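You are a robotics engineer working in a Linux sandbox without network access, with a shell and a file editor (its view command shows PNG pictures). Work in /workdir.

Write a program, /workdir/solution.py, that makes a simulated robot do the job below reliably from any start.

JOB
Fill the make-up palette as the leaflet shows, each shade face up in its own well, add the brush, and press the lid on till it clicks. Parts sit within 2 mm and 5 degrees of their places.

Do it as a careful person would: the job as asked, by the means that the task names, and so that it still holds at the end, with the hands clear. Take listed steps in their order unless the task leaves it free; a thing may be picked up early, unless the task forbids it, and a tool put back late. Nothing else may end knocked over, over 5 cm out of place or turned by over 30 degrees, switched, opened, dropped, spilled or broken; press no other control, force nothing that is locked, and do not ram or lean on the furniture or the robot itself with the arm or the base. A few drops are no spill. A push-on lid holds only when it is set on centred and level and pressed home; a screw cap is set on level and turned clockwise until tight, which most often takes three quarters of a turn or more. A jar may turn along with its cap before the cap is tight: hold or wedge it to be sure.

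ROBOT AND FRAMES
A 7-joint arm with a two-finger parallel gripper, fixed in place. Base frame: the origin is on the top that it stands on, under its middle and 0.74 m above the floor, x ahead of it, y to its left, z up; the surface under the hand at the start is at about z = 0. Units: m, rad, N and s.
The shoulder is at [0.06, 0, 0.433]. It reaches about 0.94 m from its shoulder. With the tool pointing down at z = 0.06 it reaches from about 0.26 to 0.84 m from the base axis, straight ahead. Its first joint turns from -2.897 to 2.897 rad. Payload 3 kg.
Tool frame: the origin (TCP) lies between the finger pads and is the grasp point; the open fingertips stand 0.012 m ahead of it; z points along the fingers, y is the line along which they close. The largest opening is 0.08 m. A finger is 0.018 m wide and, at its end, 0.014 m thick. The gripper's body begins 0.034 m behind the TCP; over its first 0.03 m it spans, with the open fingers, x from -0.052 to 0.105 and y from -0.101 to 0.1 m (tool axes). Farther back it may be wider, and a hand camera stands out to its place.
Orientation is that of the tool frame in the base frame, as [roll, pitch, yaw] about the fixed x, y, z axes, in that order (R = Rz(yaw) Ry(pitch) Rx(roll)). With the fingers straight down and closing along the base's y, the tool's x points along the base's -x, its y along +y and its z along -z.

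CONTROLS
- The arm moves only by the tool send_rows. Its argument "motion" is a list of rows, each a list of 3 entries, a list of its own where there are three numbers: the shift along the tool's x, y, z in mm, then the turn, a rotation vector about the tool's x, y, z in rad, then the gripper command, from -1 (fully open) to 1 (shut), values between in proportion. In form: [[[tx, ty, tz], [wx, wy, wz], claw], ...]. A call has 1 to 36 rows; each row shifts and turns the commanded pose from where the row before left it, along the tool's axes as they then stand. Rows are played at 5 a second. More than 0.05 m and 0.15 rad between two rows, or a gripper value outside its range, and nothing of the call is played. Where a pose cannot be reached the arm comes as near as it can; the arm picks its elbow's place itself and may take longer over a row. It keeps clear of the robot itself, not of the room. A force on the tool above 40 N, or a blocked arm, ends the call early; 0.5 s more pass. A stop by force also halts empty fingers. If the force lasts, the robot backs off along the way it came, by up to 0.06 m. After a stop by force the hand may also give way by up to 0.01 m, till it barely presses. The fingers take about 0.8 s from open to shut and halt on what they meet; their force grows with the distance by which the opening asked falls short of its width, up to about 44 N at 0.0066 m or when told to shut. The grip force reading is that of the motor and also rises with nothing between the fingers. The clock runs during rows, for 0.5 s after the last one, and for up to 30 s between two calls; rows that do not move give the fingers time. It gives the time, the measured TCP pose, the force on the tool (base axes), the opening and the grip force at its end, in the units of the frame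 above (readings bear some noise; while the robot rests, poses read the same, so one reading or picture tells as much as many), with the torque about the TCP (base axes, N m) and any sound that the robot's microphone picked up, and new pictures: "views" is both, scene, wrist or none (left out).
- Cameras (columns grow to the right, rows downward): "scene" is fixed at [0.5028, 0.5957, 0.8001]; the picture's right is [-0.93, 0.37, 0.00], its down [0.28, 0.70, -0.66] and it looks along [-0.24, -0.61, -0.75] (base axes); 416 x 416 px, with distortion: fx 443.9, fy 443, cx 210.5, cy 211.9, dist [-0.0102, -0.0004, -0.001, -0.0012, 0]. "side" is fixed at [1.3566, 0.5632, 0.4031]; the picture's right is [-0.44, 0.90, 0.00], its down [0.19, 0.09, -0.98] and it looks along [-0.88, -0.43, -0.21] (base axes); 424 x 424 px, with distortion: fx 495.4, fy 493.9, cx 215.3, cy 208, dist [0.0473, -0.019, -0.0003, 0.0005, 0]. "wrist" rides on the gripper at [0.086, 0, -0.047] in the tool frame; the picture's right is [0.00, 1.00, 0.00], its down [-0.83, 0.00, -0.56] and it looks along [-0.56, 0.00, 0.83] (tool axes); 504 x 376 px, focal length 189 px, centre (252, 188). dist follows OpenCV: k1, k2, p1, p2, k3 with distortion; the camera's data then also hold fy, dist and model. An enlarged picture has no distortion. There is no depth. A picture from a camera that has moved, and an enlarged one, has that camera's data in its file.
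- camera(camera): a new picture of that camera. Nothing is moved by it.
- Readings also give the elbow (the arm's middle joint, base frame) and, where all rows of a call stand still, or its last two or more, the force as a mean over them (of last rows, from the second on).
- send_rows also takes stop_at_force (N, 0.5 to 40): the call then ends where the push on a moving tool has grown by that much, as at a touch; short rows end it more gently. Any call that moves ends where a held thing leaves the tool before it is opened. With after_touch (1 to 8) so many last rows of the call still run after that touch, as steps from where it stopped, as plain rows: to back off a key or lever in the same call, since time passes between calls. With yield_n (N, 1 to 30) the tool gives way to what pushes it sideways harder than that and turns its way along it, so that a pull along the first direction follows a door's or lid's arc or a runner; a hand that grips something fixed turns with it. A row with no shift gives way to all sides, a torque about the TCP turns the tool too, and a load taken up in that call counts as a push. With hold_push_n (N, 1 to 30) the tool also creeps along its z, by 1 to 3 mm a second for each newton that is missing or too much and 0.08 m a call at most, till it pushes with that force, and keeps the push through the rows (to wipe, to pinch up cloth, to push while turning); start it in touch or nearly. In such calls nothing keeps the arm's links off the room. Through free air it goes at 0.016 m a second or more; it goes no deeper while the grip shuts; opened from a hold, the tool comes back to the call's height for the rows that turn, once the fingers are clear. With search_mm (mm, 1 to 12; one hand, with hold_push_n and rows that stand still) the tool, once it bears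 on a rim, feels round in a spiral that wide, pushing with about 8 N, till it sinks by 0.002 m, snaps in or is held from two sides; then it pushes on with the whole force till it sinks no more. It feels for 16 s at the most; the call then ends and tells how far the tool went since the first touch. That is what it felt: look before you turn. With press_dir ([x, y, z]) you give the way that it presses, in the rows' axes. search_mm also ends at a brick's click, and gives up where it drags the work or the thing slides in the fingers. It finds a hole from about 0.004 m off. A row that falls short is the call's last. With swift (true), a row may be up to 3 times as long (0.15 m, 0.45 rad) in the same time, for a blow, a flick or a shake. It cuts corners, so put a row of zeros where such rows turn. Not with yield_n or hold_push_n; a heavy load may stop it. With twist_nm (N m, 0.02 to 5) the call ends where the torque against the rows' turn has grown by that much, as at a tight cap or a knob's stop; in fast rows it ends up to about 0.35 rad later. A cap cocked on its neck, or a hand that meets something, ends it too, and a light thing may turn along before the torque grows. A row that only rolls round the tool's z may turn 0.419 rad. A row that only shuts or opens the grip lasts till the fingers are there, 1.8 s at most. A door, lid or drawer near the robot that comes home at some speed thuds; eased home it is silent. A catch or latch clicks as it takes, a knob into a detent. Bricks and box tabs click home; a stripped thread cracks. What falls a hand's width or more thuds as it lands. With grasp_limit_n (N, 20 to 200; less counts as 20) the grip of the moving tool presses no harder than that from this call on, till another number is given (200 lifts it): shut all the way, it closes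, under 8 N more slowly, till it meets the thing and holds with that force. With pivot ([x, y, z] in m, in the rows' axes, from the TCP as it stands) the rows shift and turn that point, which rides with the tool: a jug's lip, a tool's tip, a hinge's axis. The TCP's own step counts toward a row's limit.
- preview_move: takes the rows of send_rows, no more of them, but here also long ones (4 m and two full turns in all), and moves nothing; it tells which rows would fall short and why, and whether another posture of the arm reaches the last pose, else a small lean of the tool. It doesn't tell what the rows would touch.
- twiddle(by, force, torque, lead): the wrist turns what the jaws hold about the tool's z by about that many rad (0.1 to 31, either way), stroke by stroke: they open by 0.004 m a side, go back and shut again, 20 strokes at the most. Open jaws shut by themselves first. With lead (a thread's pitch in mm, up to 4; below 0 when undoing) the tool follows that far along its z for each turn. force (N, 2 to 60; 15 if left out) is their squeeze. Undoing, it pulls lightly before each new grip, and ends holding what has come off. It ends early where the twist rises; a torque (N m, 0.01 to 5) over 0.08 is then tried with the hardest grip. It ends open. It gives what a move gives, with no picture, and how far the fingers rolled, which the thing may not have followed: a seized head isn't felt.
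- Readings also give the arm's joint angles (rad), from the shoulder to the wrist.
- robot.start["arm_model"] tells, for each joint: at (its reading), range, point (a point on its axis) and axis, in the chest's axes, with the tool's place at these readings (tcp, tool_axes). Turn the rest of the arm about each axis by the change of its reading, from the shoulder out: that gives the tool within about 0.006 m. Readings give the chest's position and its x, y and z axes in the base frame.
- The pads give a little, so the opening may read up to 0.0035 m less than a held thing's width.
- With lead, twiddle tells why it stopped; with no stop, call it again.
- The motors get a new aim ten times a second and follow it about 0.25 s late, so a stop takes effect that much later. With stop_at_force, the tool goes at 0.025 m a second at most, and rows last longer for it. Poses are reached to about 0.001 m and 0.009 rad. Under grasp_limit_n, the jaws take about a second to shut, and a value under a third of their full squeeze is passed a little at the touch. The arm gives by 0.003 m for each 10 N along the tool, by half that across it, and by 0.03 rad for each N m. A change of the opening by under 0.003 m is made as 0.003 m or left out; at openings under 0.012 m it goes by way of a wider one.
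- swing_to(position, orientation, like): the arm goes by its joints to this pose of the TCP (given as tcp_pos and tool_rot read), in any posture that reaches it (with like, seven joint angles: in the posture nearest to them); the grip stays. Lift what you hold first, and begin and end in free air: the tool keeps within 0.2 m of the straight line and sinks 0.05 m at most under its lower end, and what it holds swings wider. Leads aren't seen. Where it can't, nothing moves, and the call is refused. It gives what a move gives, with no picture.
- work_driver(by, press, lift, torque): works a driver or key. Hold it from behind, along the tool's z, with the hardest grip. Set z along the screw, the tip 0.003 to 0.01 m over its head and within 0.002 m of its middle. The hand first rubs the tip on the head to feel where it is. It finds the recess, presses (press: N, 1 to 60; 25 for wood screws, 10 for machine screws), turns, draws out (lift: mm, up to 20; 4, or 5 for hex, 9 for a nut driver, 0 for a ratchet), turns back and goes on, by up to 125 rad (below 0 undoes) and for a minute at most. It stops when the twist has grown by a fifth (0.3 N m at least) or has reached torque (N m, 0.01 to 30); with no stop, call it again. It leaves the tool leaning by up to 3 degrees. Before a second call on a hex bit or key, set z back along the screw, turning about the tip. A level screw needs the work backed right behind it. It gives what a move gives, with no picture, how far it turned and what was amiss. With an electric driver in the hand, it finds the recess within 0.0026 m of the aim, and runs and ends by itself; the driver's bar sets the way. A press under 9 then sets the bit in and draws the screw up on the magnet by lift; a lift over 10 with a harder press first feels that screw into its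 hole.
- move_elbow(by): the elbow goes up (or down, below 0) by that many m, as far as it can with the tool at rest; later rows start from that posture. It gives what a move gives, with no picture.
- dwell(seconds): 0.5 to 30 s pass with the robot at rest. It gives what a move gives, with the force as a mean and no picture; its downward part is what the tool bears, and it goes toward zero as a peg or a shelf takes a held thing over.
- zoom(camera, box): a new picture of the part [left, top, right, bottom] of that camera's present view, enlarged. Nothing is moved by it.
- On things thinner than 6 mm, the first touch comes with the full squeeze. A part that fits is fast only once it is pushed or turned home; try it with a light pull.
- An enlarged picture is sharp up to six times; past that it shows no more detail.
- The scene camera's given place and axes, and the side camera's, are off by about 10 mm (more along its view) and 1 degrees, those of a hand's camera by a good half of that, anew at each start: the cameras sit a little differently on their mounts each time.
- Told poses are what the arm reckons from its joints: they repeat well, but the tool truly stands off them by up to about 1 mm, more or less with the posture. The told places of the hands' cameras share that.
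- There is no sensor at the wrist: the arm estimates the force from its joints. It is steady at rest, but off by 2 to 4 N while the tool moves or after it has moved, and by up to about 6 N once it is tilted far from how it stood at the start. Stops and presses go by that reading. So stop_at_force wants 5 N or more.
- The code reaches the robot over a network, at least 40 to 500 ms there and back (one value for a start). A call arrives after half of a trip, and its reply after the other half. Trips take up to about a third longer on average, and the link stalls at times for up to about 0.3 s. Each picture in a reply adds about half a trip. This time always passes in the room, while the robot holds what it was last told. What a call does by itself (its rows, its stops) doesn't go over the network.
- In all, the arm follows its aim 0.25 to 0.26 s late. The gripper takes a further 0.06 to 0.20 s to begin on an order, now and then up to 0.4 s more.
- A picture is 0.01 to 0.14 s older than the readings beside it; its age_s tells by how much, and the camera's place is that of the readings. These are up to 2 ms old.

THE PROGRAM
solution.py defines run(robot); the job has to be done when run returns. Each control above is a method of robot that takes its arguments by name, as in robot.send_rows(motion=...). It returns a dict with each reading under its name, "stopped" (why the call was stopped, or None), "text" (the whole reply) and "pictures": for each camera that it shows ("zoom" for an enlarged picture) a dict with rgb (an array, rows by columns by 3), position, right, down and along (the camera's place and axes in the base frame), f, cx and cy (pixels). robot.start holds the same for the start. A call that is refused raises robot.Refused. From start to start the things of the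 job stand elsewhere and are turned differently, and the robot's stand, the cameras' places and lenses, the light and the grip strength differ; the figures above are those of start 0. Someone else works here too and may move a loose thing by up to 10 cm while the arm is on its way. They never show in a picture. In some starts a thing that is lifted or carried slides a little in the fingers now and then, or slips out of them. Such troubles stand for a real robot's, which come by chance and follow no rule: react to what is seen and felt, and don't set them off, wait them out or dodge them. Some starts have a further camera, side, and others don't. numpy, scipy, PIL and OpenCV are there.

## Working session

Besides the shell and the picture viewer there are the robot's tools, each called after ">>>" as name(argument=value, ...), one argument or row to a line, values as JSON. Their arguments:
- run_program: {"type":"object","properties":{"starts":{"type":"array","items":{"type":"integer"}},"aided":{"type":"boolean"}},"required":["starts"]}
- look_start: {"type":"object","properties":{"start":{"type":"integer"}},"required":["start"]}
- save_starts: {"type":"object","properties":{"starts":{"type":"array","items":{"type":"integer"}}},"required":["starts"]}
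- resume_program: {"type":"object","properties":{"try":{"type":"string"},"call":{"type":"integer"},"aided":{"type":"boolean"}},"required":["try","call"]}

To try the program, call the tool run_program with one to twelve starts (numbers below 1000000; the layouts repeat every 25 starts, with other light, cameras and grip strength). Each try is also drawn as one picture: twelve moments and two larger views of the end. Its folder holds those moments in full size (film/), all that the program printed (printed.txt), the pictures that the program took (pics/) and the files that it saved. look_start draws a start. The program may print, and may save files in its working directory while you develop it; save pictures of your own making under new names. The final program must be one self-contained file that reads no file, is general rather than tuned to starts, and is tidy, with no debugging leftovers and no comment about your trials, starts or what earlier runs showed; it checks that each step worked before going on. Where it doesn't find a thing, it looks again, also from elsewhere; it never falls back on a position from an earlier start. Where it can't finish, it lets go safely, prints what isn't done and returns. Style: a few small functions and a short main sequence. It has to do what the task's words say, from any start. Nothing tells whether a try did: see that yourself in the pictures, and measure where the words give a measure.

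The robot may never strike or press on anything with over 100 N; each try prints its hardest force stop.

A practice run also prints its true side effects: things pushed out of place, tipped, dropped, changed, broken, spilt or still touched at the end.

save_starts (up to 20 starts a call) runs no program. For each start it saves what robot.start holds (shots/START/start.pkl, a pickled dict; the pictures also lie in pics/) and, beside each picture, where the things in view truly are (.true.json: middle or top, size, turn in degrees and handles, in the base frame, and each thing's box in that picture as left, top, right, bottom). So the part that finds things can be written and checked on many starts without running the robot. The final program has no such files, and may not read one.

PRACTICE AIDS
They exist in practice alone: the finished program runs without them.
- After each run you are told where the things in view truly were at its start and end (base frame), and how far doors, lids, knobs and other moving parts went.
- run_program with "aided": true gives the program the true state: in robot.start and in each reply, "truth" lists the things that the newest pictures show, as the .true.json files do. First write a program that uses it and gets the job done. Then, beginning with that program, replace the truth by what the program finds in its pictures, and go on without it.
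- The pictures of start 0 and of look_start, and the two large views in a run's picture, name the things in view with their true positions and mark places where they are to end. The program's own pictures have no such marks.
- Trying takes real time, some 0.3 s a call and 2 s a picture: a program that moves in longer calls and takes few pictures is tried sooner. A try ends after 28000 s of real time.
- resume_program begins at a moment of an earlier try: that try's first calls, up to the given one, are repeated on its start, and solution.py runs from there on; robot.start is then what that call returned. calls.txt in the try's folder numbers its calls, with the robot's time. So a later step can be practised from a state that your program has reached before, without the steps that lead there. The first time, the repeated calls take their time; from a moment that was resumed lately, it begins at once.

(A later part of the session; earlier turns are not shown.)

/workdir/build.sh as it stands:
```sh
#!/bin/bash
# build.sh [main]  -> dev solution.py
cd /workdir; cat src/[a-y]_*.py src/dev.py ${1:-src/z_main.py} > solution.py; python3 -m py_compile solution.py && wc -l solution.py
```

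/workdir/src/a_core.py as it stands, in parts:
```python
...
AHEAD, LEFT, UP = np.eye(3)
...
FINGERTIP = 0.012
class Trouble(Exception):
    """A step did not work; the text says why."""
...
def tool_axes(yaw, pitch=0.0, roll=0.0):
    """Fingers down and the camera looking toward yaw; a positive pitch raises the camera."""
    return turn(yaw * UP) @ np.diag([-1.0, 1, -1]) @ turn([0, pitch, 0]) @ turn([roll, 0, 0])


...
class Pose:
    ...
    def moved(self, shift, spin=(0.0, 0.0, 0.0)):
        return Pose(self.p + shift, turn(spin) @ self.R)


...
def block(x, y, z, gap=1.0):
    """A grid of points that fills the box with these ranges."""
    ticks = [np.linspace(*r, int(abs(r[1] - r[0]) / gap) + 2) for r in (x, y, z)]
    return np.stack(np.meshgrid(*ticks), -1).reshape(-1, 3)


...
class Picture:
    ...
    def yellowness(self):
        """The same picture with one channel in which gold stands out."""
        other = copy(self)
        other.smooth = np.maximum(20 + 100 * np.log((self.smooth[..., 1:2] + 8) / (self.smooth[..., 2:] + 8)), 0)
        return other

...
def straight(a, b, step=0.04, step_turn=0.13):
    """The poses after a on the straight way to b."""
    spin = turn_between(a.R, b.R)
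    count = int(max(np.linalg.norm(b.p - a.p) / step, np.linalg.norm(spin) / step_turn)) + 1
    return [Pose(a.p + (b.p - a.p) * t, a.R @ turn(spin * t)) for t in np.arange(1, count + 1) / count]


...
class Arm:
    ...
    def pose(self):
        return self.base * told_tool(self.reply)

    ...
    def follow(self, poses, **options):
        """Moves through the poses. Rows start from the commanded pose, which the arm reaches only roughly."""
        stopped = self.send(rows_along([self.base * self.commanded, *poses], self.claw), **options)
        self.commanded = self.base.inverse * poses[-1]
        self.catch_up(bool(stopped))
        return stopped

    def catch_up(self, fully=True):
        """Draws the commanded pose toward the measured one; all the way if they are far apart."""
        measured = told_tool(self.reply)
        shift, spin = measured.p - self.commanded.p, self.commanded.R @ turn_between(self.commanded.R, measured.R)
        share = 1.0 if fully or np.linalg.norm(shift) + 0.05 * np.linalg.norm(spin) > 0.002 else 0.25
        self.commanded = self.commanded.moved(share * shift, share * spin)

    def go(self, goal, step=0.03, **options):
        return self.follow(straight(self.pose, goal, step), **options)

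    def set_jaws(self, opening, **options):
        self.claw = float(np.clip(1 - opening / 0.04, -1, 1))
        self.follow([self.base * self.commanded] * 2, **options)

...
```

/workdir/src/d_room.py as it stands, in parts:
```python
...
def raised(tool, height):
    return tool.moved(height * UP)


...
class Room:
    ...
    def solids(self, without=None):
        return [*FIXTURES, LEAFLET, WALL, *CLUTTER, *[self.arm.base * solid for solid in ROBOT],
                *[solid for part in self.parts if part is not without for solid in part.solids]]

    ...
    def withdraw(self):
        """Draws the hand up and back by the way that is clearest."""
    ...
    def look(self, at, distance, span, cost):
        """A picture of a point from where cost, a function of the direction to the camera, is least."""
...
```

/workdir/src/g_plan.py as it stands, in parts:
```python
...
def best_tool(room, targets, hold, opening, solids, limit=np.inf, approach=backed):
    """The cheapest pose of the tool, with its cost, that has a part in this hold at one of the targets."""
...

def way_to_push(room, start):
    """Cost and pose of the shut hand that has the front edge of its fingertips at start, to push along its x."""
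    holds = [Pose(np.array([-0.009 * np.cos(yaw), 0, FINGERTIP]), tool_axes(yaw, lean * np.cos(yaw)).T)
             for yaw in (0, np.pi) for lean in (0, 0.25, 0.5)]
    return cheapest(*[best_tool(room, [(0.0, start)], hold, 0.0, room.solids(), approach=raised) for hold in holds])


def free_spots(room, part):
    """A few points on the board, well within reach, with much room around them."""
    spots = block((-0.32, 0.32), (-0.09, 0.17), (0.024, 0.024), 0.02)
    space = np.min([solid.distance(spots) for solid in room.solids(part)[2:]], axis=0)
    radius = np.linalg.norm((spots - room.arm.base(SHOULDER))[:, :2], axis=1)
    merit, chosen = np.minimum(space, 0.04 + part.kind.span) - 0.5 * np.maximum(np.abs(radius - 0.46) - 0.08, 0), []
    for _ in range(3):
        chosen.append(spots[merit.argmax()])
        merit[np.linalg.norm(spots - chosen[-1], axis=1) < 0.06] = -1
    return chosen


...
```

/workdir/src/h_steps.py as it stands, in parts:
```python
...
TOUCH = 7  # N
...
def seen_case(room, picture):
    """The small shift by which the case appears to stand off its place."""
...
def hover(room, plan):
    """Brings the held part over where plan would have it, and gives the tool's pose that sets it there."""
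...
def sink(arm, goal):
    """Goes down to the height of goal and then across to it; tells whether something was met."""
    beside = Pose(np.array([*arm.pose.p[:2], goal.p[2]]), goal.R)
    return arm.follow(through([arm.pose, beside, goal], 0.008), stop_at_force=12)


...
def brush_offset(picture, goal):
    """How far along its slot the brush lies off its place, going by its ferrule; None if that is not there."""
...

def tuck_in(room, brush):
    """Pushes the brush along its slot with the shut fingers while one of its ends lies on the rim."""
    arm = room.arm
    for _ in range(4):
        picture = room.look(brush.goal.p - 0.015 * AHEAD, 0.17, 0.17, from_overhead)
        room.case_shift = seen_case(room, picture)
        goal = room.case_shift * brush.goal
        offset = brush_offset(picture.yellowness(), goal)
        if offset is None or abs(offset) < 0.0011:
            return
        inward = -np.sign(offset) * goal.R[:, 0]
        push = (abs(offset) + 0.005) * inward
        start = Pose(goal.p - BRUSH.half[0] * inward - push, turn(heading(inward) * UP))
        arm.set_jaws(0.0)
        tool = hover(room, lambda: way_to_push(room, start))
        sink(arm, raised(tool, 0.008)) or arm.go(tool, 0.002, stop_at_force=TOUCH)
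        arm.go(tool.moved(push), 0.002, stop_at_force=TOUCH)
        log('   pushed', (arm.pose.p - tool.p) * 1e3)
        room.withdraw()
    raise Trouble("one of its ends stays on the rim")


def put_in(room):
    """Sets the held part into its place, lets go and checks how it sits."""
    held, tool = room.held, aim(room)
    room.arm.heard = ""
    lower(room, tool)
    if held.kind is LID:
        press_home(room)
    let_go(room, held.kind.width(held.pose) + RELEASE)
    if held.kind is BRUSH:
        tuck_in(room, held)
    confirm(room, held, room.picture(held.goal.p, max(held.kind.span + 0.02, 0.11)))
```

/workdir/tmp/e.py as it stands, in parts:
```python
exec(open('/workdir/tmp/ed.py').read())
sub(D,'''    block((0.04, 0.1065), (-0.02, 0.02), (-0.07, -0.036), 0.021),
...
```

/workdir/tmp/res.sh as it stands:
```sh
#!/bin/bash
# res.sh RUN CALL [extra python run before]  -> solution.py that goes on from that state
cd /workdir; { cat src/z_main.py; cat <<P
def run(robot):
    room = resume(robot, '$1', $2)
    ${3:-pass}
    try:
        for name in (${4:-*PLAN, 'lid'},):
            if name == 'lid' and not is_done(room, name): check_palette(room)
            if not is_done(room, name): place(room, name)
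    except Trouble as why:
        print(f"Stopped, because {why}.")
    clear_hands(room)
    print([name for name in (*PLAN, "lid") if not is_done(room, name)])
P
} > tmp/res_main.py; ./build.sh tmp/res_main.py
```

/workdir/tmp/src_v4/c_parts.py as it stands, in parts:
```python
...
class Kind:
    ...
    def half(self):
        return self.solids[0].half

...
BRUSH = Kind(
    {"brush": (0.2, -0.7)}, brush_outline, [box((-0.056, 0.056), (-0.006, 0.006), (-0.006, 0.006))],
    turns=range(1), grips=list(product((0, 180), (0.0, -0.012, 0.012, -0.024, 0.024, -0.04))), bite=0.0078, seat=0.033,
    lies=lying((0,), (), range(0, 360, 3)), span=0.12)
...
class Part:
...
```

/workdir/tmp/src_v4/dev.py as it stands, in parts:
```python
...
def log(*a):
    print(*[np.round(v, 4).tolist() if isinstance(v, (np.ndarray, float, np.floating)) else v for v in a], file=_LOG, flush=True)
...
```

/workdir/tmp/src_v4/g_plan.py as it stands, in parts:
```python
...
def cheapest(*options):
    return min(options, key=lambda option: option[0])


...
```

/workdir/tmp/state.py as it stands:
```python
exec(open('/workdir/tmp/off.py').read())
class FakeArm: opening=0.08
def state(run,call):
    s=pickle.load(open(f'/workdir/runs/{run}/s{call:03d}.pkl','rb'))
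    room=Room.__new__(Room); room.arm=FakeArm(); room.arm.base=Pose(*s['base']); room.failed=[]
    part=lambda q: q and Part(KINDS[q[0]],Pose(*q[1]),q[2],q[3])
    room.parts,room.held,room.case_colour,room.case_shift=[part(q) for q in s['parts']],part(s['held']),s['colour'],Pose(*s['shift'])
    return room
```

>>> run_program(
  starts=[27,49,47,103,105,106,107,110,111,113],
)

```text
start 27: the program ran to its end; ended at 728 s after 482 calls; force stops 0; side effects: none; picture: runs/026_start27/film.png
truly, at the start (base frame, m): white eyeshadow pan middle [0.212, 0.372, 0.024], turned -78.0 degrees; gold eyeshadow pan middle [0.384, 0.407, 0.024], turned 127.0 degrees; orange eyeshadow pan middle [0.114, 0.31, 0.006], turned 12.0 degrees; pink eyeshadow pan middle [0.334, 0.465, 0.024], turned 37.0 degrees; purple eyeshadow pan middle [0.089, 0.436, 0.006], turned 90.0 degrees; brown eyeshadow pan middle [0.206, 0.576, 0.014], turned 174.0 degrees; teal eyeshadow pan middle [0.126, 0.536, 0.015], turned -142.0 degrees; blue eyeshadow pan middle [0.271, 0.362, 0.024], turned 55.0 degrees; black eyeshadow pan middle [0.337, 0.574, 0.015], turned -132.0 degrees; berry blusher pan middle [0.271, -0.157, 0.023], turned -66.0 degrees; peach blusher pan middle [0.191, 0.01, 0.023], turned -89.0 degrees; small eyeshadow brush middle [0.451, 0.308, 0.024], turned 106.0 degrees; clear palette lid middle [0.396, -0.043, 0.036], turned -90.0 degrees; empty palette case middle [0.266, 0.2, 0.025], turned -90.0 degrees; palette work board middle [0.306, 0.2, 0.013], turned -90.0 degrees
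truly, at the end (base frame, m): white eyeshadow pan middle [0.31, 0.286, 0.033], turned -103.0 degrees; gold eyeshadow pan middle [0.311, 0.242, 0.033], turned 119.0 degrees; orange eyeshadow pan middle [0.311, 0.198, 0.033], turned 77.0 degrees; pink eyeshadow pan middle [0.267, 0.285, 0.033], turned 63.0 degrees; purple eyeshadow pan middle [0.267, 0.241, 0.033], turned 85.0 degrees; brown eyeshadow pan middle [0.266, 0.198, 0.033], turned -157.0 degrees; teal eyeshadow pan middle [0.223, 0.286, 0.033], turned -174.0 degrees; blue eyeshadow pan middle [0.223, 0.242, 0.033], turned 159.0 degrees; black eyeshadow pan middle [0.222, 0.198, 0.033], turned -55.0 degrees; berry blusher pan middle [0.3, 0.146, 0.032], turned 0.0 degrees; peach blusher pan middle [0.234, 0.145, 0.032], turned -90.0 degrees; small eyeshadow brush middle [0.268, 0.104, 0.033], turned 0.0 degrees; clear palette lid middle [0.267, 0.201, 0.044], turned -90.0 degrees; empty palette case middle [0.267, 0.201, 0.025], turned -90.0 degrees; palette work board middle [0.306, 0.2, 0.013], turned -90.0 degrees; palette leaflet middle [0.591, 0.2, 0.133], turned -90.0 degrees
orange: it did not go into its place
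brown: it did not go into its place
peach: it was no longer where it had been seen
peach: it did not go into its place
peach: the arm was stopped on its way (stopped in row 5: the held thing left the tool; the commanded pose is now the measured one)
The palette is filled and its lid has clicked on.

start 49: the program ran to its end; ended at 800 s after 453 calls; force stops 0; side effects: none; picture: runs/026_start49/film.png
truly, at the start (base frame, m): white eyeshadow pan middle [0.195, 0.779, 0.015], turned -1.0 degrees; gold eyeshadow pan middle [0.382, 0.323, 0.024], turned 35.0 degrees; orange eyeshadow pan middle [0.254, 0.731, 0.024], turned 125.0 degrees; pink eyeshadow pan middle [0.456, 0.631, 0.024], turned -65.0 degrees; purple eyeshadow pan middle [0.234, 0.568, 0.024], turned -118.0 degrees; brown eyeshadow pan middle [0.254, 0.636, 0.024], turned -171.0 degrees; teal eyeshadow pan middle [0.09, 0.539, 0.006], turned -47.0 degrees; blue eyeshadow pan middle [0.097, 0.651, 0.006], turned -131.0 degrees; black eyeshadow pan middle [0.341, 0.724, 0.024], turned -159.0 degrees; berry blusher pan middle [0.191, 0.13, 0.023], turned -92.0 degrees; peach blusher pan middle [0.097, 0.445, 0.005], turned 86.0 degrees; small eyeshadow brush middle [0.4, 0.55, 0.024], turned 51.0 degrees; clear palette lid middle [0.447, 0.073, 0.032], turned 173.0 degrees; empty palette case middle [0.266, 0.4, 0.025], turned -90.0 degrees; palette work board middle [0.306, 0.4, 0.013], turned -90.0 degrees; palette leaflet middle [0.591, 0.4, 0.133], turned -90.0 degrees
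truly, at the end (base frame, m): white eyeshadow pan middle [0.31, 0.485, 0.033], turned 145.0 degrees; gold eyeshadow pan middle [0.31, 0.44, 0.033], turned 51.0 degrees; orange eyeshadow pan middle [0.31, 0.396, 0.033], turned 107.0 degrees; pink eyeshadow pan middle [0.267, 0.485, 0.033], turned 31.0 degrees; purple eyeshadow pan middle [0.266, 0.441, 0.033], turned -108.0 degrees; brown eyeshadow pan middle [0.266, 0.397, 0.033], turned -157.0 degrees; teal eyeshadow pan middle [0.223, 0.485, 0.033], turned -49.0 degrees; blue eyeshadow pan middle [0.222, 0.441, 0.033], turned -140.0 degrees; black eyeshadow pan middle [0.222, 0.397, 0.033], turned -101.0 degrees; berry blusher pan middle [0.299, 0.345, 0.032], turned 0.0 degrees; peach blusher pan middle [0.233, 0.344, 0.032], turned 0.0 degrees; small eyeshadow brush middle [0.267, 0.303, 0.033], turned 0.0 degrees; clear palette lid middle [0.266, 0.4, 0.044], turned 90.0 degrees; empty palette case middle [0.266, 0.4, 0.025], turned -90.0 degrees; palette work board middle [0.306, 0.4, 0.013], turned -90.0 degrees; palette leaflet middle [0.591, 0.4, 0.133], turned -90.0 degrees
gold: it was no longer where it had been seen
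lid: it did not go into its place
lid: it did not go into its place
The palette is filled and its lid has clicked on.

start 47: the program ran to its end; ended at 717 s after 415 calls; force stops 0; side effects: none; picture: runs/026_start47/film.png
truly, at the start (base frame, m): white eyeshadow pan middle [0.25, 0.098, 0.006], turned -164.0 degrees; gold eyeshadow pan middle [0.492, -0.069, 0.024], turned 135.0 degrees; orange eyeshadow pan middle [0.373, 0.221, 0.006], turned 147.0 degrees; pink eyeshadow pan middle [0.578, 0.041, 0.024], turned -158.0 degrees; purple eyeshadow pan middle [0.454, 0.176, 0.024], turned 68.0 degrees; brown eyeshadow pan middle [0.197, 0.001, 0.024], turned 91.0 degrees; teal eyeshadow pan middle [0.3, 0.155, 0.006], turned 76.0 degrees; blue eyeshadow pan middle [0.351, 0.038, 0.024], turned 136.0 degrees; black eyeshadow pan middle [0.585, -0.034, 0.024], turned 45.0 degrees; berry blusher pan middle [0.015, -0.255, 0.023], turned -137.0 degrees; peach blusher pan middle [0.071, -0.199, 0.023], turned -134.0 degrees; small eyeshadow brush middle [0.293, -0.229, 0.024], turned -129.0 degrees; clear palette lid middle [0.178, -0.475, 0.032], turned 139.0 degrees; palette leaflet middle [0.489, -0.347, 0.133], turned -135.0 degrees; palette work board middle [0.287, -0.146, 0.013], turned -135.0 degrees; empty palette case middle [0.259, -0.117, 0.025], turned -135.0 degrees
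truly, at the end (base frame, m): white eyeshadow pan middle [0.351, -0.087, 0.033], turned 83.0 degrees; gold eyeshadow pan middle [0.319, -0.119, 0.033], turned 125.0 degrees; orange eyeshadow pan middle [0.288, -0.151, 0.033], turned 51.0 degrees; pink eyeshadow pan middle [0.319, -0.057, 0.033], turned 158.0 degrees; purple eyeshadow pan middle [0.288, -0.089, 0.033], turned 1.0 degrees; brown eyeshadow pan middle [0.257, -0.119, 0.033], turned -139.0 degrees; teal eyeshadow pan middle [0.288, -0.025, 0.033], turned -36.0 degrees; blue eyeshadow pan middle [0.257, -0.057, 0.033], turned 61.0 degrees; black eyeshadow pan middle [0.225, -0.088, 0.033], turned -19.0 degrees; berry blusher pan middle [0.244, -0.179, 0.032], turned -45.0 degrees; peach blusher pan middle [0.197, -0.133, 0.032], turned -44.0 degrees; small eyeshadow brush middle [0.191, -0.186, 0.033], turned -45.0 degrees; clear palette lid middle [0.26, -0.117, 0.044], turned -135.0 degrees; empty palette case middle [0.26, -0.117, 0.025], turned -135.0 degrees; palette work board middle [0.287, -0.146, 0.013], turned -135.0 degrees; palette leaflet middle [0.491, -0.348, 0.133], turned -134.0 degrees
brown: there was no way to its place
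peach: there was no way to its place
The palette is filled and its lid has clicked on.

start 103: the program ran to its end; ended at 1151 s after 626 calls; force stops 0; side effects: none; picture: runs/026_start103/film.png
truly, at the start (base frame, m): white eyeshadow pan middle [0.35, 0.104, 0.024], turned 141.0 degrees; gold eyeshadow pan middle [0.506, -0.114, 0.024], turned -66.0 degrees; orange eyeshadow pan middle [0.228, 0.102, 0.006], turned -166.0 degrees; pink eyeshadow pan middle [0.61, 0.078, 0.024], turned -46.0 degrees; purple eyeshadow pan middle [0.488, 0.233, 0.024], turned -159.0 degrees; brown eyeshadow pan middle [0.546, 0.17, 0.024], turned 20.0 degrees; teal eyeshadow pan middle [0.351, 0.192, 0.006], turned 112.0 degrees; blue eyeshadow pan middle [0.428, 0.211, 0.024], turned -128.0 degrees; black eyeshadow pan middle [0.579, -0.042, 0.024], turned -89.0 degrees; berry blusher pan middle [0.05, -0.22, 0.023], turned -137.0 degrees; peach blusher pan middle [0.107, -0.163, 0.023], turned -134.0 degrees; small eyeshadow brush middle [0.433, 0.043, 0.024], turned 41.0 degrees; clear palette lid middle [0.214, -0.346, 0.036], turned -135.0 degrees; empty palette case middle [0.294, -0.082, 0.025], turned -135.0 degrees; palette work board middle [0.322, -0.11, 0.013], turned -135.0 degrees; purple pyjama shorts middle [0.69, 0.351, 0.034], its own corners (two of the hem, then the upper outer ends) [[0.665, 0.39, 0.001], [0.58, 0.293, 0.001], [0.654, 0.219, 0.006], [0.777, 0.306, 0.002]], the middle of its top edge [0.651, 0.283, 0.001], 18% lying open
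truly, at the end (base frame, m): white eyeshadow pan middle [0.385, -0.054, 0.033], turned 113.0 degrees; gold eyeshadow pan middle [0.354, -0.085, 0.033], turned -44.0 degrees; orange eyeshadow pan middle [0.324, -0.116, 0.033], turned 39.0 degrees; pink eyeshadow pan middle [0.356, -0.022, 0.033], turned -93.0 degrees; purple eyeshadow pan middle [0.324, -0.053, 0.033], turned 133.0 degrees; brown eyeshadow pan middle [0.293, -0.085, 0.033], turned -38.0 degrees; teal eyeshadow pan middle [0.324, 0.008, 0.033], turned 70.0 degrees; blue eyeshadow pan middle [0.293, -0.022, 0.033], turned 151.0 degrees; black eyeshadow pan middle [0.261, -0.053, 0.033], turned 179.0 degrees; berry blusher pan middle [0.279, -0.145, 0.032], turned -45.0 degrees; peach blusher pan middle [0.232, -0.098, 0.032], turned -135.0 degrees; small eyeshadow brush middle [0.226, -0.15, 0.033], turned -45.0 degrees; clear palette lid middle [0.214, -0.346, 0.036], turned -135.0 degrees; empty palette case middle [0.295, -0.082, 0.025], turned -135.0 degrees; palette work board middle [0.322, -0.11, 0.013], turned -135.0 degrees; palette leaflet middle [0.53, -0.309, 0.133], turned -136.0 degrees
purple: it did not go into its place
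brush: there was no way to its place
brush: no grip is free
brush: no grip is free
brush: no grip is free
brush: no grip is free
brush: no grip is free
brush: no grip is free
brush: no grip is free
brush: no grip is free
brush: no grip is free
brush: no grip is free
brush: no grip is free
brush: no grip is free
brush: no grip is free
brush: no grip is free
brush: no grip is free
Stopped, because the brush could not be placed.
Not done: brush, lid.

start 105: the program ran to its end; ended at 663 s after 442 calls; force stops 0; side effects: none; picture: runs/026_start105/film.png
truly, at the start (base frame, m): white eyeshadow pan middle [0.435, -0.121, 0.015], turned -180.0 degrees; gold eyeshadow pan middle [0.584, -0.411, 0.024], turned -97.0 degrees; orange eyeshadow pan middle [0.763, -0.267, 0.024], turned -39.0 degrees; pink eyeshadow pan middle [0.785, -0.35, 0.006], turned -32.0 degrees; purple eyeshadow pan middle [0.694, -0.168, 0.024], turned -177.0 degrees; brown eyeshadow pan middle [0.587, -0.101, 0.006], turned 67.0 degrees; teal eyeshadow pan middle [0.786, -0.161, 0.006], turned -17.0 degrees; blue eyeshadow pan middle [0.522, -0.114, 0.006], turned 14.0 degrees; black eyeshadow pan middle [0.671, -0.318, 0.024], turned -32.0 degrees; berry blusher pan middle [0.13, -0.191, 0.023], turned 178.0 degrees; peach blusher pan middle [0.026, -0.257, 0.018], turned 90.0 degrees; small eyeshadow brush middle [0.522, -0.421, 0.024], turned -78.0 degrees; clear palette lid middle [0.157, -0.396, 0.036], turned 180.0 degrees; empty palette case middle [0.4, -0.266, 0.025], turned 180.0 degrees; palette work board middle [0.4, -0.306, 0.013], turned 180.0 degrees; palette leaflet middle [0.391, -0.596, 0.133], turned -180.0 degrees
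truly, at the end (base frame, m): white eyeshadow pan middle [0.484, -0.31, 0.033], turned 34.0 degrees; gold eyeshadow pan middle [0.44, -0.31, 0.033], turned -92.0 degrees; orange eyeshadow pan middle [0.397, -0.31, 0.033], turned -65.0 degrees; pink eyeshadow pan middle [0.485, -0.266, 0.033], turned 17.0 degrees; purple eyeshadow pan middle [0.44, -0.266, 0.033], turned -164.0 degrees; brown eyeshadow pan middle [0.396, -0.266, 0.033], turned 61.0 degrees; teal eyeshadow pan middle [0.484, -0.222, 0.033], turned 13.0 degrees; blue eyeshadow pan middle [0.441, -0.222, 0.033], turned -22.0 degrees; black eyeshadow pan middle [0.396, -0.223, 0.033], turned -14.0 degrees; berry blusher pan middle [0.344, -0.299, 0.032], turned -89.0 degrees; peach blusher pan middle [0.344, -0.233, 0.032], turned -89.0 degrees; small eyeshadow brush middle [0.302, -0.267, 0.033], turned -90.0 degrees; clear palette lid middle [0.399, -0.266, 0.044], turned -180.0 degrees; empty palette case middle [0.399, -0.266, 0.025], turned -180.0 degrees; palette work board middle [0.4, -0.306, 0.013], turned 180.0 degrees; palette leaflet middle [0.391, -0.596, 0.133], turned -180.0 degrees
lid: it slipped out of the fingers
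The palette is filled and its lid has clicked on.

start 106: the program ran to its end; ended at 777 s after 463 calls; force stops 0; side effects: none; picture: runs/026_start106/film.png
truly, at the start (base frame, m): white eyeshadow pan middle [0.347, 0.22, 0.006], turned 131.0 degrees; gold eyeshadow pan middle [0.447, -0.047, 0.024], turned 53.0 degrees; orange eyeshadow pan middle [0.231, 0.033, 0.024], turned 6.0 degrees; pink eyeshadow pan middle [0.508, -0.01, 0.024], turned 76.0 degrees; purple eyeshadow pan middle [0.27, 0.116, 0.006], turned -78.0 degrees; brown eyeshadow pan middle [0.372, 0.066, 0.024], turned -172.0 degrees; teal eyeshadow pan middle [0.435, 0.209, 0.024], turned 30.0 degrees; blue eyeshadow pan middle [0.32, 0.158, 0.006], turned -38.0 degrees; black eyeshadow pan middle [0.6, -0.01, 0.024], turned -86.0 degrees; berry blusher pan middle [0.015, -0.255, 0.023], turned -137.0 degrees; peach blusher pan middle [0.071, -0.199, 0.023], turned -134.0 degrees; small eyeshadow brush middle [0.448, -0.206, 0.024], turned 33.0 degrees; clear palette lid middle [0.179, -0.381, 0.036], turned -135.0 degrees; purple pyjama shorts middle [0.654, 0.315, 0.034], its own corners (two of the hem, then the upper outer ends) [[0.63, 0.355, 0.001], [0.544, 0.257, 0.001], [0.619, 0.184, 0.006], [0.742, 0.271, 0.002]], the middle of its top edge [0.615, 0.248, 0.001], 18% lying open
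truly, at the end (base frame, m): white eyeshadow pan middle [0.35, -0.087, 0.033], turned 75.0 degrees; gold eyeshadow pan middle [0.319, -0.119, 0.033], turned 42.0 degrees; orange eyeshadow pan middle [0.288, -0.15, 0.033], turned 53.0 degrees; pink eyeshadow pan middle [0.319, -0.056, 0.033], turned 39.0 degrees; purple eyeshadow pan middle [0.288, -0.088, 0.033], turned -59.0 degrees; brown eyeshadow pan middle [0.256, -0.119, 0.033], turned 111.0 degrees; teal eyeshadow pan middle [0.287, -0.025, 0.033], turned -56.0 degrees; blue eyeshadow pan middle [0.256, -0.056, 0.033], turned 178.0 degrees; black eyeshadow pan middle [0.225, -0.088, 0.033], turned -144.0 degrees; berry blusher pan middle [0.244, -0.178, 0.032], turned -44.0 degrees; peach blusher pan middle [0.197, -0.132, 0.032], turned -45.0 degrees; small eyeshadow brush middle [0.19, -0.185, 0.033], turned -44.0 degrees; clear palette lid middle [0.259, -0.116, 0.044], turned -135.0 degrees; empty palette case middle [0.259, -0.116, 0.025], turned -135.0 degrees; palette work board middle [0.287, -0.146, 0.013], turned -135.0 degrees; palette leaflet middle [0.47, -0.375, 0.133], turned -135.0 degrees
peach: there was no way to its place
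lid: it did not go into its place
The palette is filled and its lid has clicked on.

start 107: the program ran to its end; ended at 838 s after 492 calls; force stops 0; side effects: none; picture: runs/026_start107/film.png
truly, at the start (base frame, m): white eyeshadow pan middle [0.499, 0.139, 0.024], turned -109.0 degrees; gold eyeshadow pan middle [0.25, -0.305, 0.024], turned 170.0 degrees; orange eyeshadow pan middle [0.347, 0.073, 0.024], turned 86.0 degrees; pink eyeshadow pan middle [0.51, 0.04, 0.024], turned -21.0 degrees; purple eyeshadow pan middle [0.327, 0.148, 0.015], turned -59.0 degrees; brown eyeshadow pan middle [0.443, 0.231, 0.015], turned 135.0 degrees; teal eyeshadow pan middle [0.382, 0.001, 0.024], turned -141.0 degrees; blue eyeshadow pan middle [0.199, 0.05, 0.006], turned -31.0 degrees; black eyeshadow pan middle [0.617, 0.056, 0.014], turned 119.0 degrees; berry blusher pan middle [0.015, -0.255, 0.023], turned -137.0 degrees; peach blusher pan middle [0.071, -0.199, 0.023], turned -134.0 degrees; small eyeshadow brush middle [0.39, -0.154, 0.024], turned -143.0 degrees; clear palette lid middle [0.124, -0.404, 0.036], turned -138.0 degrees; palette leaflet middle [0.55, -0.299, 0.133], turned -135.0 degrees; palette work board middle [0.287, -0.146, 0.013], turned -135.0 degrees; empty palette case middle [0.259, -0.117, 0.025], turned -135.0 degrees
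truly, at the end (base frame, m): white eyeshadow pan middle [0.349, -0.089, 0.033], turned -144.0 degrees; gold eyeshadow pan middle [0.318, -0.12, 0.033], turned -152.0 degrees; orange eyeshadow pan middle [0.287, -0.151, 0.033], turned 40.0 degrees; pink eyeshadow pan middle [0.319, -0.058, 0.033], turned -67.0 degrees; purple eyeshadow pan middle [0.287, -0.089, 0.033], turned -104.0 degrees; brown eyeshadow pan middle [0.256, -0.12, 0.033], turned -8.0 degrees; teal eyeshadow pan middle [0.287, -0.027, 0.033], turned 160.0 degrees; blue eyeshadow pan middle [0.257, -0.058, 0.033], turned -44.0 degrees; black eyeshadow pan middle [0.225, -0.088, 0.033], turned -129.0 degrees; berry blusher pan middle [0.242, -0.18, 0.032], turned -45.0 degrees; peach blusher pan middle [0.196, -0.133, 0.032], turned -46.0 degrees; small eyeshadow brush middle [0.19, -0.187, 0.033], turned -46.0 degrees; clear palette lid middle [0.258, -0.118, 0.044], turned -135.0 degrees; empty palette case middle [0.258, -0.118, 0.025], turned -135.0 degrees; palette work board middle [0.287, -0.146, 0.013], turned -135.0 degrees; palette leaflet middle [0.55, -0.299, 0.133], turned -135.0 degrees
peach: there was no way to its place
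brush: it was no longer where it had been seen
The palette is filled and its lid has clicked on.

start 110: the program ran to its end; ended at 645 s after 381 calls; force stops 0; side effects: none; picture: runs/026_start110/film.png
truly, at the start (base frame, m): white eyeshadow pan middle [0.501, 0.123, 0.024], turned -46.0 degrees; gold eyeshadow pan middle [0.551, -0.056, 0.024], turned 112.0 degrees; orange eyeshadow pan middle [0.314, 0.157, 0.006], turned -172.0 degrees; pink eyeshadow pan middle [0.636, 0.122, 0.024], turned -3.0 degrees; purple eyeshadow pan middle [0.547, 0.174, 0.024], turned 57.0 degrees; brown eyeshadow pan middle [0.373, 0.198, 0.014], turned -50.0 degrees; teal eyeshadow pan middle [0.416, 0.108, 0.024], turned -38.0 degrees; blue eyeshadow pan middle [0.288, 0.073, 0.024], turned 128.0 degrees; black eyeshadow pan middle [0.633, 0.035, 0.024], turned 23.0 degrees; berry blusher pan middle [0.086, -0.185, 0.023], turned -137.0 degrees; peach blusher pan middle [0.238, 0.032, 0.023], turned 45.0 degrees; small eyeshadow brush middle [0.491, -0.099, 0.024], turned 95.0 degrees; clear palette lid middle [0.25, -0.31, 0.036], turned -135.0 degrees; empty palette case middle [0.33, -0.047, 0.025], turned -135.0 degrees; palette work board middle [0.358, -0.075, 0.013], turned -135.0 degrees; palette leaflet middle [0.598, -0.249, 0.133], turned -135.0 degrees
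truly, at the end (base frame, m): white eyeshadow pan middle [0.421, -0.018, 0.033], turned -56.0 degrees; gold eyeshadow pan middle [0.389, -0.05, 0.033], turned 114.0 degrees; orange eyeshadow pan middle [0.358, -0.081, 0.033], turned 88.0 degrees; pink eyeshadow pan middle [0.39, 0.012, 0.033], turned 28.0 degrees; purple eyeshadow pan middle [0.359, -0.018, 0.033], turned -7.0 degrees; brown eyeshadow pan middle [0.328, -0.049, 0.033], turned -179.0 degrees; teal eyeshadow pan middle [0.359, 0.043, 0.033], turned -19.0 degrees; blue eyeshadow pan middle [0.328, 0.012, 0.033], turned 114.0 degrees; black eyeshadow pan middle [0.297, -0.019, 0.033], turned -31.0 degrees; berry blusher pan middle [0.314, -0.109, 0.032], turned -45.0 degrees; peach blusher pan middle [0.267, -0.063, 0.032], turned 135.0 degrees; small eyeshadow brush middle [0.261, -0.117, 0.033], turned -45.0 degrees; clear palette lid middle [0.33, -0.048, 0.044], turned -135.0 degrees; empty palette case middle [0.33, -0.048, 0.025], turned -135.0 degrees; palette work board middle [0.358, -0.075, 0.013], turned -135.0 degrees; palette leaflet middle [0.598, -0.249, 0.133], turned -135.0 degrees
The palette is filled and its lid has clicked on.

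start 111: the program ran to its end; ended at 780 s after 528 calls; force stops 0; side effects: none; picture: runs/026_start111/film.png
truly, at the start (base frame, m): white eyeshadow pan middle [0.25, 0.776, 0.014], turned -59.0 degrees; gold eyeshadow pan middle [0.369, 0.581, 0.024], turned 149.0 degrees; orange eyeshadow pan middle [0.138, 0.491, 0.024], turned -86.0 degrees; pink eyeshadow pan middle [0.447, 0.662, 0.024], turned 4.0 degrees; purple eyeshadow pan middle [0.099, 0.742, 0.005], turned 0.0 degrees; brown eyeshadow pan middle [0.086, 0.534, 0.006], turned 40.0 degrees; teal eyeshadow pan middle [0.14, 0.573, 0.024], turned -105.0 degrees; blue eyeshadow pan middle [0.226, 0.64, 0.024], turned 95.0 degrees; black eyeshadow pan middle [0.385, 0.689, 0.024], turned -117.0 degrees; berry blusher pan middle [0.269, 0.052, 0.023], turned -161.0 degrees; peach blusher pan middle [0.191, 0.21, 0.023], turned -89.0 degrees; small eyeshadow brush middle [0.424, 0.477, 0.024], turned 159.0 degrees; clear palette lid middle [0.396, 0.157, 0.036], turned -90.0 degrees; palette leaflet middle [0.597, 0.497, 0.133], turned -91.0 degrees; palette work board middle [0.306, 0.4, 0.013], turned -90.0 degrees; empty palette case middle [0.266, 0.4, 0.025], turned -90.0 degrees
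truly, at the end (base frame, m): white eyeshadow pan middle [0.311, 0.486, 0.033], turned -41.0 degrees; gold eyeshadow pan middle [0.311, 0.442, 0.033], turned 154.0 degrees; orange eyeshadow pan middle [0.31, 0.397, 0.033], turned -107.0 degrees; pink eyeshadow pan middle [0.267, 0.485, 0.033], turned 0.0 degrees; purple eyeshadow pan middle [0.267, 0.441, 0.033], turned 88.0 degrees; brown eyeshadow pan middle [0.267, 0.397, 0.033], turned 41.0 degrees; teal eyeshadow pan middle [0.223, 0.485, 0.033], turned -106.0 degrees; blue eyeshadow pan middle [0.223, 0.442, 0.033], turned 108.0 degrees; black eyeshadow pan middle [0.223, 0.398, 0.033], turned -102.0 degrees; berry blusher pan middle [0.299, 0.345, 0.032], turned -90.0 degrees; peach blusher pan middle [0.234, 0.346, 0.032], turned 180.0 degrees; small eyeshadow brush middle [0.268, 0.303, 0.033], turned 0.0 degrees; clear palette lid middle [0.267, 0.4, 0.044], turned 90.0 degrees; empty palette case middle [0.267, 0.4, 0.025], turned -90.0 degrees; palette work board middle [0.306, 0.4, 0.013], turned -90.0 degrees; palette leaflet middle [0.597, 0.497, 0.133], turned -91.0 degrees
lid: it slipped out of the fingers
lid: it did not go into its place
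lid: it did not go into its place
The palette is filled and its lid has clicked on.

start 113: the program ran to its end; ended at 697 s after 466 calls; force stops 0; side effects: none; picture: runs/026_start113/film.png
truly, at the start (base frame, m): white eyeshadow pan middle [0.477, 0.144, 0.024], turned -166.0 degrees; gold eyeshadow pan middle [0.549, 0.016, 0.024], turned -149.0 degrees; orange eyeshadow pan middle [0.513, 0.345, 0.006], turned 159.0 degrees; pink eyeshadow pan middle [0.702, 0.156, 0.024], turned 166.0 degrees; purple eyeshadow pan middle [0.404, 0.259, 0.006], turned -9.0 degrees; brown eyeshadow pan middle [0.476, 0.303, 0.015], turned 43.0 degrees; teal eyeshadow pan middle [0.501, 0.211, 0.024], turned -60.0 degrees; blue eyeshadow pan middle [0.561, 0.247, 0.024], turned 96.0 degrees; black eyeshadow pan middle [0.596, 0.09, 0.024], turned 15.0 degrees; berry blusher pan middle [0.267, 0.064, 0.023], turned -50.0 degrees; peach blusher pan middle [0.177, -0.093, 0.023], turned -134.0 degrees; small eyeshadow brush middle [0.564, -0.091, 0.024], turned -121.0 degrees; clear palette lid middle [0.285, -0.275, 0.036], turned -135.0 degrees; palette leaflet middle [0.594, -0.241, 0.133], turned -135.0 degrees; palette work board middle [0.393, -0.04, 0.013], turned -135.0 degrees; empty palette case middle [0.365, -0.011, 0.025], turned -135.0 degrees
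truly, at the end (base frame, m): white eyeshadow pan middle [0.457, 0.019, 0.033], turned 172.0 degrees; gold eyeshadow pan middle [0.426, -0.012, 0.033], turned -153.0 degrees; orange eyeshadow pan middle [0.394, -0.044, 0.033], turned 95.0 degrees; pink eyeshadow pan middle [0.425, 0.05, 0.033], turned -169.0 degrees; purple eyeshadow pan middle [0.394, 0.018, 0.033], turned -34.0 degrees; brown eyeshadow pan middle [0.363, -0.013, 0.033], turned -20.0 degrees; teal eyeshadow pan middle [0.394, 0.081, 0.033], turned -49.0 degrees; blue eyeshadow pan middle [0.363, 0.048, 0.033], turned 106.0 degrees; black eyeshadow pan middle [0.332, 0.018, 0.033], turned 41.0 degrees; berry blusher pan middle [0.351, -0.074, 0.032], turned -135.0 degrees; peach blusher pan middle [0.303, -0.027, 0.032], turned -45.0 degrees; small eyeshadow brush middle [0.298, -0.081, 0.033], turned -45.0 degrees; clear palette lid middle [0.366, -0.011, 0.044], turned -135.0 degrees; empty palette case middle [0.366, -0.011, 0.025], turned -135.0 degrees; palette work board middle [0.393, -0.04, 0.013], turned -135.0 degrees; palette leaflet middle [0.595, -0.241, 0.133], turned -135.0 degrees
blue: it did not go into its place
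brush: the hand met something on its way down
The palette is filled and its lid has clicked on.
```

```bash
cd /workdir && f=runs/026_start103/log.txt; n=$(grep -n "^== brush" $f | head -1 | cut -d: -f1); sed -n "$((n)),$((n+75))p" $f | cut -c1-200
```

```text
== brush None call 335
  plan brush cost 0.7623 slant 20.0 hold [-7.0, 0.0, 10.0] lean 20.0 open 0.026 free 3.4366
   visit [-0.2018, 0.0113, 0.0875] ok
      q [0.021, 0.487, 0.122, 2.468, -0.506, 0.543, -0.115]
  [pic 88] brush t 585.2 cpu 107.0
   pregrasp [-0.1819, -1.4344, -0.0] [-0.0, -0.0, -0.0065] 0.6448
   at grip [0.6037, 0.8023, -0.3022] [0.0009, -0.0019, -0.0036] [-1.0, -0.5, 0.4]
   shut 0.0106 23.1 0.012 [-1.3, 0.0, -0.5] [0.407, 0.3233, -0.4806]
   visit [0.097, -0.003, 0.084] ok
      q [-0.712, 0.358, 0.002, 2.943, 0.136, 0.19, -0.07]
  [pic 89] brush t 598.4 cpu 107.2
   wells [0.2491, 0.4938, 0.3354] [0.0, -0.0, -0.004] 0.7853
   in hand [-2.3959, 0.5898, 1.2082] [0.0575, -0.904, 0.0209] 1.0365 [np.float64(0.96), np.float64(0.8), np.float64(0.58), np.float64(0.59)]
      hold [-6.865, 0.5991, 9.5733] slide 0.6042
   in [0.5653, -0.4012, -1.0523] [-0.3, 1.2, -0.1] depth -4.7603
   opened 0.0176 [-0.3, 1.2, 0.0]
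   visit [0.0761, 0.0402, 0.129] ok
      q [-0.593, 0.251, -0.052, 2.737, -0.012, 0.702, -0.024]
  [pic 90] brush t 611.0 cpu 109.1
   wells [-0.0376, 0.4953, 0.6514] [0.0, -0.0, 0.0028] 0.7356
   ferrule -1.3 90.3770980834961 21.781700134277344
TROUBLE brush there was no way to its place
== brush None call 355
   visit [0.3348, 0.1471, 0.2738] ok
      q [-0.855, 0.178, -0.363, 2.271, -0.265, 1.18, -0.459]
  [pic 91] brush t 616.4 cpu 109.4
   visit [0.3348, -0.0629, 0.2738] ok
      q [-1.077, -0.356, -0.456, 2.85, -0.644, 1.101, -0.433]
  [pic 92] brush t 619.4 cpu 109.6
   visit [0.3591, -0.0946, 0.1933] ok
      q [-1.052, -0.063, -0.904, 2.845, 0.155, 0.709, -2.875]
  [pic 93] brush t 624.6 cpu 109.7
   visit [0.4275, -0.0585, 0.22] ok
      q [-1.091, -0.122, -0.845, 2.848, -0.241, 0.386, -2.498]
   untwist [-1.091, -0.122, -0.845, 2.848, -0.241, 0.386, -2.498] 627.2
        -> [-1.791, -0.086, -0.091, 2.855, -0.033, 0.372, -2.639] 629.3 None
   visit [0.1396, 0.1265, 0.2738] ok
      q [-1.459, -0.236, 0.794, 2.717, -0.424, 0.874, -0.81]
  [pic 94] brush t 632.4 cpu 109.9
   visit [-0.0304, 0.1265, 0.2738] ok
      q [-1.26, 0.005, 1.0, 2.494, -0.393, 1.119, -0.44]
  [pic 95] brush t 635.6 cpu 110.1
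   visit [-0.0237, 0.1113, 0.22] ok
      q [-1.173, -0.115, 0.819, 2.85, 0.227, 0.382, -1.018]
   untwist [-1.173, -0.115, 0.819, 2.85, 0.227, 0.382, -1.018] 638.2
        -> [-0.429, -0.082, 0.016, 2.854, -0.005, 0.374, -0.853] 640.5 None
   visit [-0.0247, -0.0737, 0.2738] ok
      q [-0.216, -0.468, 0.23, 2.955, 0.038, 1.187, -0.157]
  [pic 96] brush t 643.5 cpu 110.2
   visit [-0.1947, -0.0737, 0.2738] ok
      q [-0.099, -0.045, 0.379, 2.534, 0.119, 1.194, 0.11]
  [pic 97] brush t 646.5 cpu 110.4
   visit [-0.1947, 0.1363, 0.2738] ok
      q [-0.243, 0.305, 0.197, 2.059, -0.129, 1.328, -0.059]
  [pic 98] brush t 649.9 cpu 110.6
   visit [-0.3647, 0.1363, 0.2738] ok
      q [-0.061, 0.675, 0.246, 1.473, -0.105, 1.564, 0.119]
  [pic 99] brush t 653.0 cpu 110.8
   visit [-0.3647, -0.0737, 0.2738] ok
      q [0.035, 0.379, 0.408, 1.99, 0.04, 1.318, 0.349]
  [pic 100] brush t 655.7 cpu 110.9
 spot 0.525 [0.006, -0.119, 0.024]
   visit [-0.0238, -0.0925, 0.135] ok
      q [-0.195, 0.119, 0.192, 2.979, -0.126, 0.592, 0.033]
  [pic 101] brush t 666.3 cpu 117.9
  inspect brush [0.006, -0.119, 0.024] -> [-0.0134, -0.1207, 0.0322] 19.8169 0.0
   visit [0.0286, 0.0135, 0.1642] ok
      q [-0.981, 0.017, 0.459, 2.923, 0.293, 0.588, -2.983]
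  [pic 102] brush t 673.5 cpu 118.8
     2nd [-0.0141, -0.1208, 0.0212] 0.4318 0.5301
   shade white [-0.0368, -0.1113, -0.1633] 0.0469
 spot 0.5163 [-0.0468, -0.1214, 0.024]
   visit [-0.0867, -0.1203, 0.135] ok
      q [-0.007, 0.169, 0.349, 2.885, -0.464, 0.661, 0.014]
  [pic 103] brush t 680.4 cpu 120.7
  inspect brush [-0.0468, -0.1214, 0.024] -> [-0.0457, -0.1216, 0.0367] 8.0574 0.3021
```

```bash
cd /workdir && grep -h "ferrule" runs/02[3-6]_*/log.txt | awk '{printf "%s ", $2}'; echo; python - <<'E'
exec(open('tmp/ed.py').read())
s=open('src/h_steps.py').read()
i=s.index('def tuck_in'); j=s.index('def put_in')
s=s[:i]+'''def stroke(room, goal, distance):
    """Draws the brush along its slot with the shut fingertips pressed on its handle."""
    arm = room.arm
    arm.set_jaws(0.0)
    tool = hover(room, lambda: way_to_touch(room, goal.moved(BRUSH.half[2] * UP)))
    sink(arm, raised(tool, 0.009)) or arm.go(raised(tool, -0.003), 0.0015, stop_at_force=TOUCH)
    log('   touched', (arm.pose.p - tool.p) * 1e3, np.array(arm.reply["contact_force"]))
    way = straight(arm.pose, arm.pose.moved(distance * goal.R[:, 0]), 0.001)
    arm.follow(way, hold_push_n=5, press_dir=list(-arm.pose.R[2]))
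    log('   stroked', (arm.pose.p - tool.p) * 1e3, np.array(arm.reply["contact_force"]))
    arm.catch_up()
    room.withdraw()


def tuck_in(room, brush):
    """Strokes the brush along its slot while one of its ends may lie on the rim."""
    for allowed in (0.0011, 0.0014, 0.0017, 0.0017):
        picture = room.look(brush.goal.p - 0.015 * AHEAD, 0.17, 0.17, from_overhead)
        room.case_shift = seen_case(room, picture)
        goal = room.case_shift * brush.goal
        offset = brush_offset(picture.yellowness(), goal)
        if offset is None or abs(offset) < allowed:
            return
        stroke(room, goal, -offset - 0.002 * np.sign(offset))
    raise Trouble("one of its ends stays on the rim")


'''+s[j:]
open('src/h_steps.py','w').write(s)
s=open('src/g_plan.py').read()
i=s.index('def way_to_push'); j=s.index('def free_spots')
s=s[:i]+'''def way_to_touch(room, top):
    """Cost and pose of the shut hand that has its fingertips on top of the brush."""
    holds = [Pose(np.array([-0.009 * np.sign(lean), 0, FINGERTIP]), tool_axes(yaw, lean).T)
             for yaw in (0, np.pi) for lean in (-0.4, -0.2, 0, 0.2, 0.4)]
    targets = [(10 * abs(shift), top * Pose(shift * AHEAD)) for shift in (0, -0.015, 0.015)]
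    return cheapest(*[best_tool(room, targets, hold, 0.0, room.solids(), approach=raised) for hold in holds])


'''+s[j:]
open('src/g_plan.py','w').write(s)
E
python - <<'E'
exec(open('/workdir/tmp/state.py').read())
for run,call in (('026_start103',355),):
    room=state(run,call)
    print([p.name for p in room.parts])
    b=Part(BRUSH,None,'brush'); top=b.goal.moved(0.006*UP)
    c,tool=way_to_touch(room,top); print(c,tool.p,tool.R[:,2], tool(block((-.009,.009),(0,0),(.012,.012))))
    for lean in (-.3,.3):
        hold=Pose(np.array([-0.009 * np.sign(lean), 0, FINGERTIP]), tool_axes(0, lean).T)
        print((top*hold.inverse)(block((-.009,.009),(0,0),(.012,.012))))
E
```

```text
2.1 0.7 -0.6 0.7 0.7 0.6 1.6 0.5 1.2 0.4 -0.0 -0.2 0.2 -0.1 0.4 0.7 1.0 -0.2 -1.3 0.5 -0.7 1.4 1.2 0.2 1.7 0.3 1.1 1.5 1.1 -1.6 1.1 0.3 1.1 
['lid', 'white', 'gold', 'orange', 'pink', 'purple', 'brown', 'teal', 'blue', 'black', 'berry', 'peach']
0.08821248880190226 [ 0.097      -0.00361653  0.0535575 ] [-8.64682420e-17 -3.89418342e-01 -9.21060994e-01] [[ 0.097       0.          0.039     ]
 [ 0.097       0.          0.039     ]
 [ 0.097      -0.0165791   0.04600953]
 [ 0.097      -0.0165791   0.04600953]
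 [ 0.097       0.          0.039     ]
 [ 0.097       0.          0.039     ]
 [ 0.097      -0.0165791   0.04600953]
 [ 0.097      -0.0165791   0.04600953]]
[[0.097      0.01719606 0.04431936]
 [0.097      0.01719606 0.04431936]
 [0.097      0.         0.039     ]
 [0.097      0.         0.039     ]
 [0.097      0.01719606 0.04431936]
 [0.097      0.01719606 0.04431936]
 [0.097      0.         0.039     ]
 [0.097      0.         0.039     ]]
[[ 0.097       0.          0.039     ]
 [ 0.097       0.          0.039     ]
 [ 0.097      -0.01719606  0.04431936]
 [ 0.097      -0.01719606  0.04431936]
 [ 0.097       0.          0.039     ]
 [ 0.097       0.          0.039     ]
 [ 0.097      -0.01719606  0.04431936]
 [ 0.097      -0.01719606  0.04431936]]
```

```bash
cd /workdir && tmp/res.sh 026_start103 335 "global aim; _aim = aim; aim = lambda room: _aim(room).moved(-0.004 * LEFT)" "'brush'" && tail -16 solution.py
```

```text
1717 solution.py
    except Trouble as why:
        print(f"Stopped, because {why}.")
    clear_hands(room)
    left = [name for name in (*PLAN, "lid") if not is_done(room, name)]
    print(f"Not done: {', '.join(left)}." if left else "The palette is filled and its lid has clicked on.")
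def run(robot):
    room = resume(robot, '026_start103', 335)
    global aim; _aim = aim; aim = lambda room: _aim(room).moved(-0.004 * LEFT)
    try:
        for name in ('brush',):
            if name == 'lid' and not is_done(room, name): check_palette(room)
            if not is_done(room, name): place(room, name)
    except Trouble as why:
        print(f"Stopped, because {why}.")
    clear_hands(room)
    print([name for name in (*PLAN, "lid") if not is_done(room, name)])
```

>>> resume_program(
  try="026_start103",
  call=335,
)

```text
start 103: the program ran to its end; ended at 627 s after 31 calls; force stops 0; side effects: none; picture: runs/027_start103/film.png
truly, at the start (base frame, m): white eyeshadow pan middle [0.35, 0.104, 0.024], turned 141.0 degrees; gold eyeshadow pan middle [0.506, -0.114, 0.024], turned -66.0 degrees; orange eyeshadow pan middle [0.228, 0.102, 0.006], turned -166.0 degrees; pink eyeshadow pan middle [0.61, 0.078, 0.024], turned -46.0 degrees; purple eyeshadow pan middle [0.488, 0.233, 0.024], turned -159.0 degrees; brown eyeshadow pan middle [0.546, 0.17, 0.024], turned 20.0 degrees; teal eyeshadow pan middle [0.351, 0.192, 0.006], turned 112.0 degrees; blue eyeshadow pan middle [0.428, 0.211, 0.024], turned -128.0 degrees; black eyeshadow pan middle [0.579, -0.042, 0.024], turned -89.0 degrees; berry blusher pan middle [0.05, -0.22, 0.023], turned -137.0 degrees; peach blusher pan middle [0.107, -0.163, 0.023], turned -134.0 degrees; small eyeshadow brush middle [0.433, 0.043, 0.024], turned 41.0 degrees; clear palette lid middle [0.214, -0.346, 0.036], turned -135.0 degrees; empty palette case middle [0.294, -0.082, 0.025], turned -135.0 degrees; palette work board middle [0.322, -0.11, 0.013], turned -135.0 degrees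; purple pyjama shorts middle [0.69, 0.351, 0.034], its own corners (two of the hem, then the upper outer ends) [[0.665, 0.39, 0.001], [0.58, 0.293, 0.001], [0.654, 0.219, 0.006], [0.777, 0.306, 0.002]], the middle of its top edge [0.651, 0.283, 0.001], 18% lying open
truly, at the end (base frame, m): white eyeshadow pan middle [0.385, -0.054, 0.033], turned 113.0 degrees; gold eyeshadow pan middle [0.354, -0.085, 0.033], turned -44.0 degrees; orange eyeshadow pan middle [0.324, -0.116, 0.033], turned 39.0 degrees; pink eyeshadow pan middle [0.356, -0.023, 0.033], turned -93.0 degrees; purple eyeshadow pan middle [0.324, -0.054, 0.033], turned 133.0 degrees; brown eyeshadow pan middle [0.293, -0.085, 0.033], turned -38.0 degrees; teal eyeshadow pan middle [0.324, 0.008, 0.033], turned 70.0 degrees; blue eyeshadow pan middle [0.293, -0.023, 0.033], turned 152.0 degrees; black eyeshadow pan middle [0.261, -0.054, 0.033], turned 180.0 degrees; berry blusher pan middle [0.279, -0.145, 0.032], turned -45.0 degrees; peach blusher pan middle [0.232, -0.098, 0.032], turned -135.0 degrees; small eyeshadow brush middle [0.226, -0.152, 0.033], turned -45.0 degrees; clear palette lid middle [0.214, -0.346, 0.036], turned -135.0 degrees; empty palette case middle [0.295, -0.083, 0.025], turned -135.0 degrees; palette work board middle [0.322, -0.11, 0.013], turned -135.0 degrees; palette leaflet middle [0.53, -0.309, 0.133], turned -136.0 degrees
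['lid']
```

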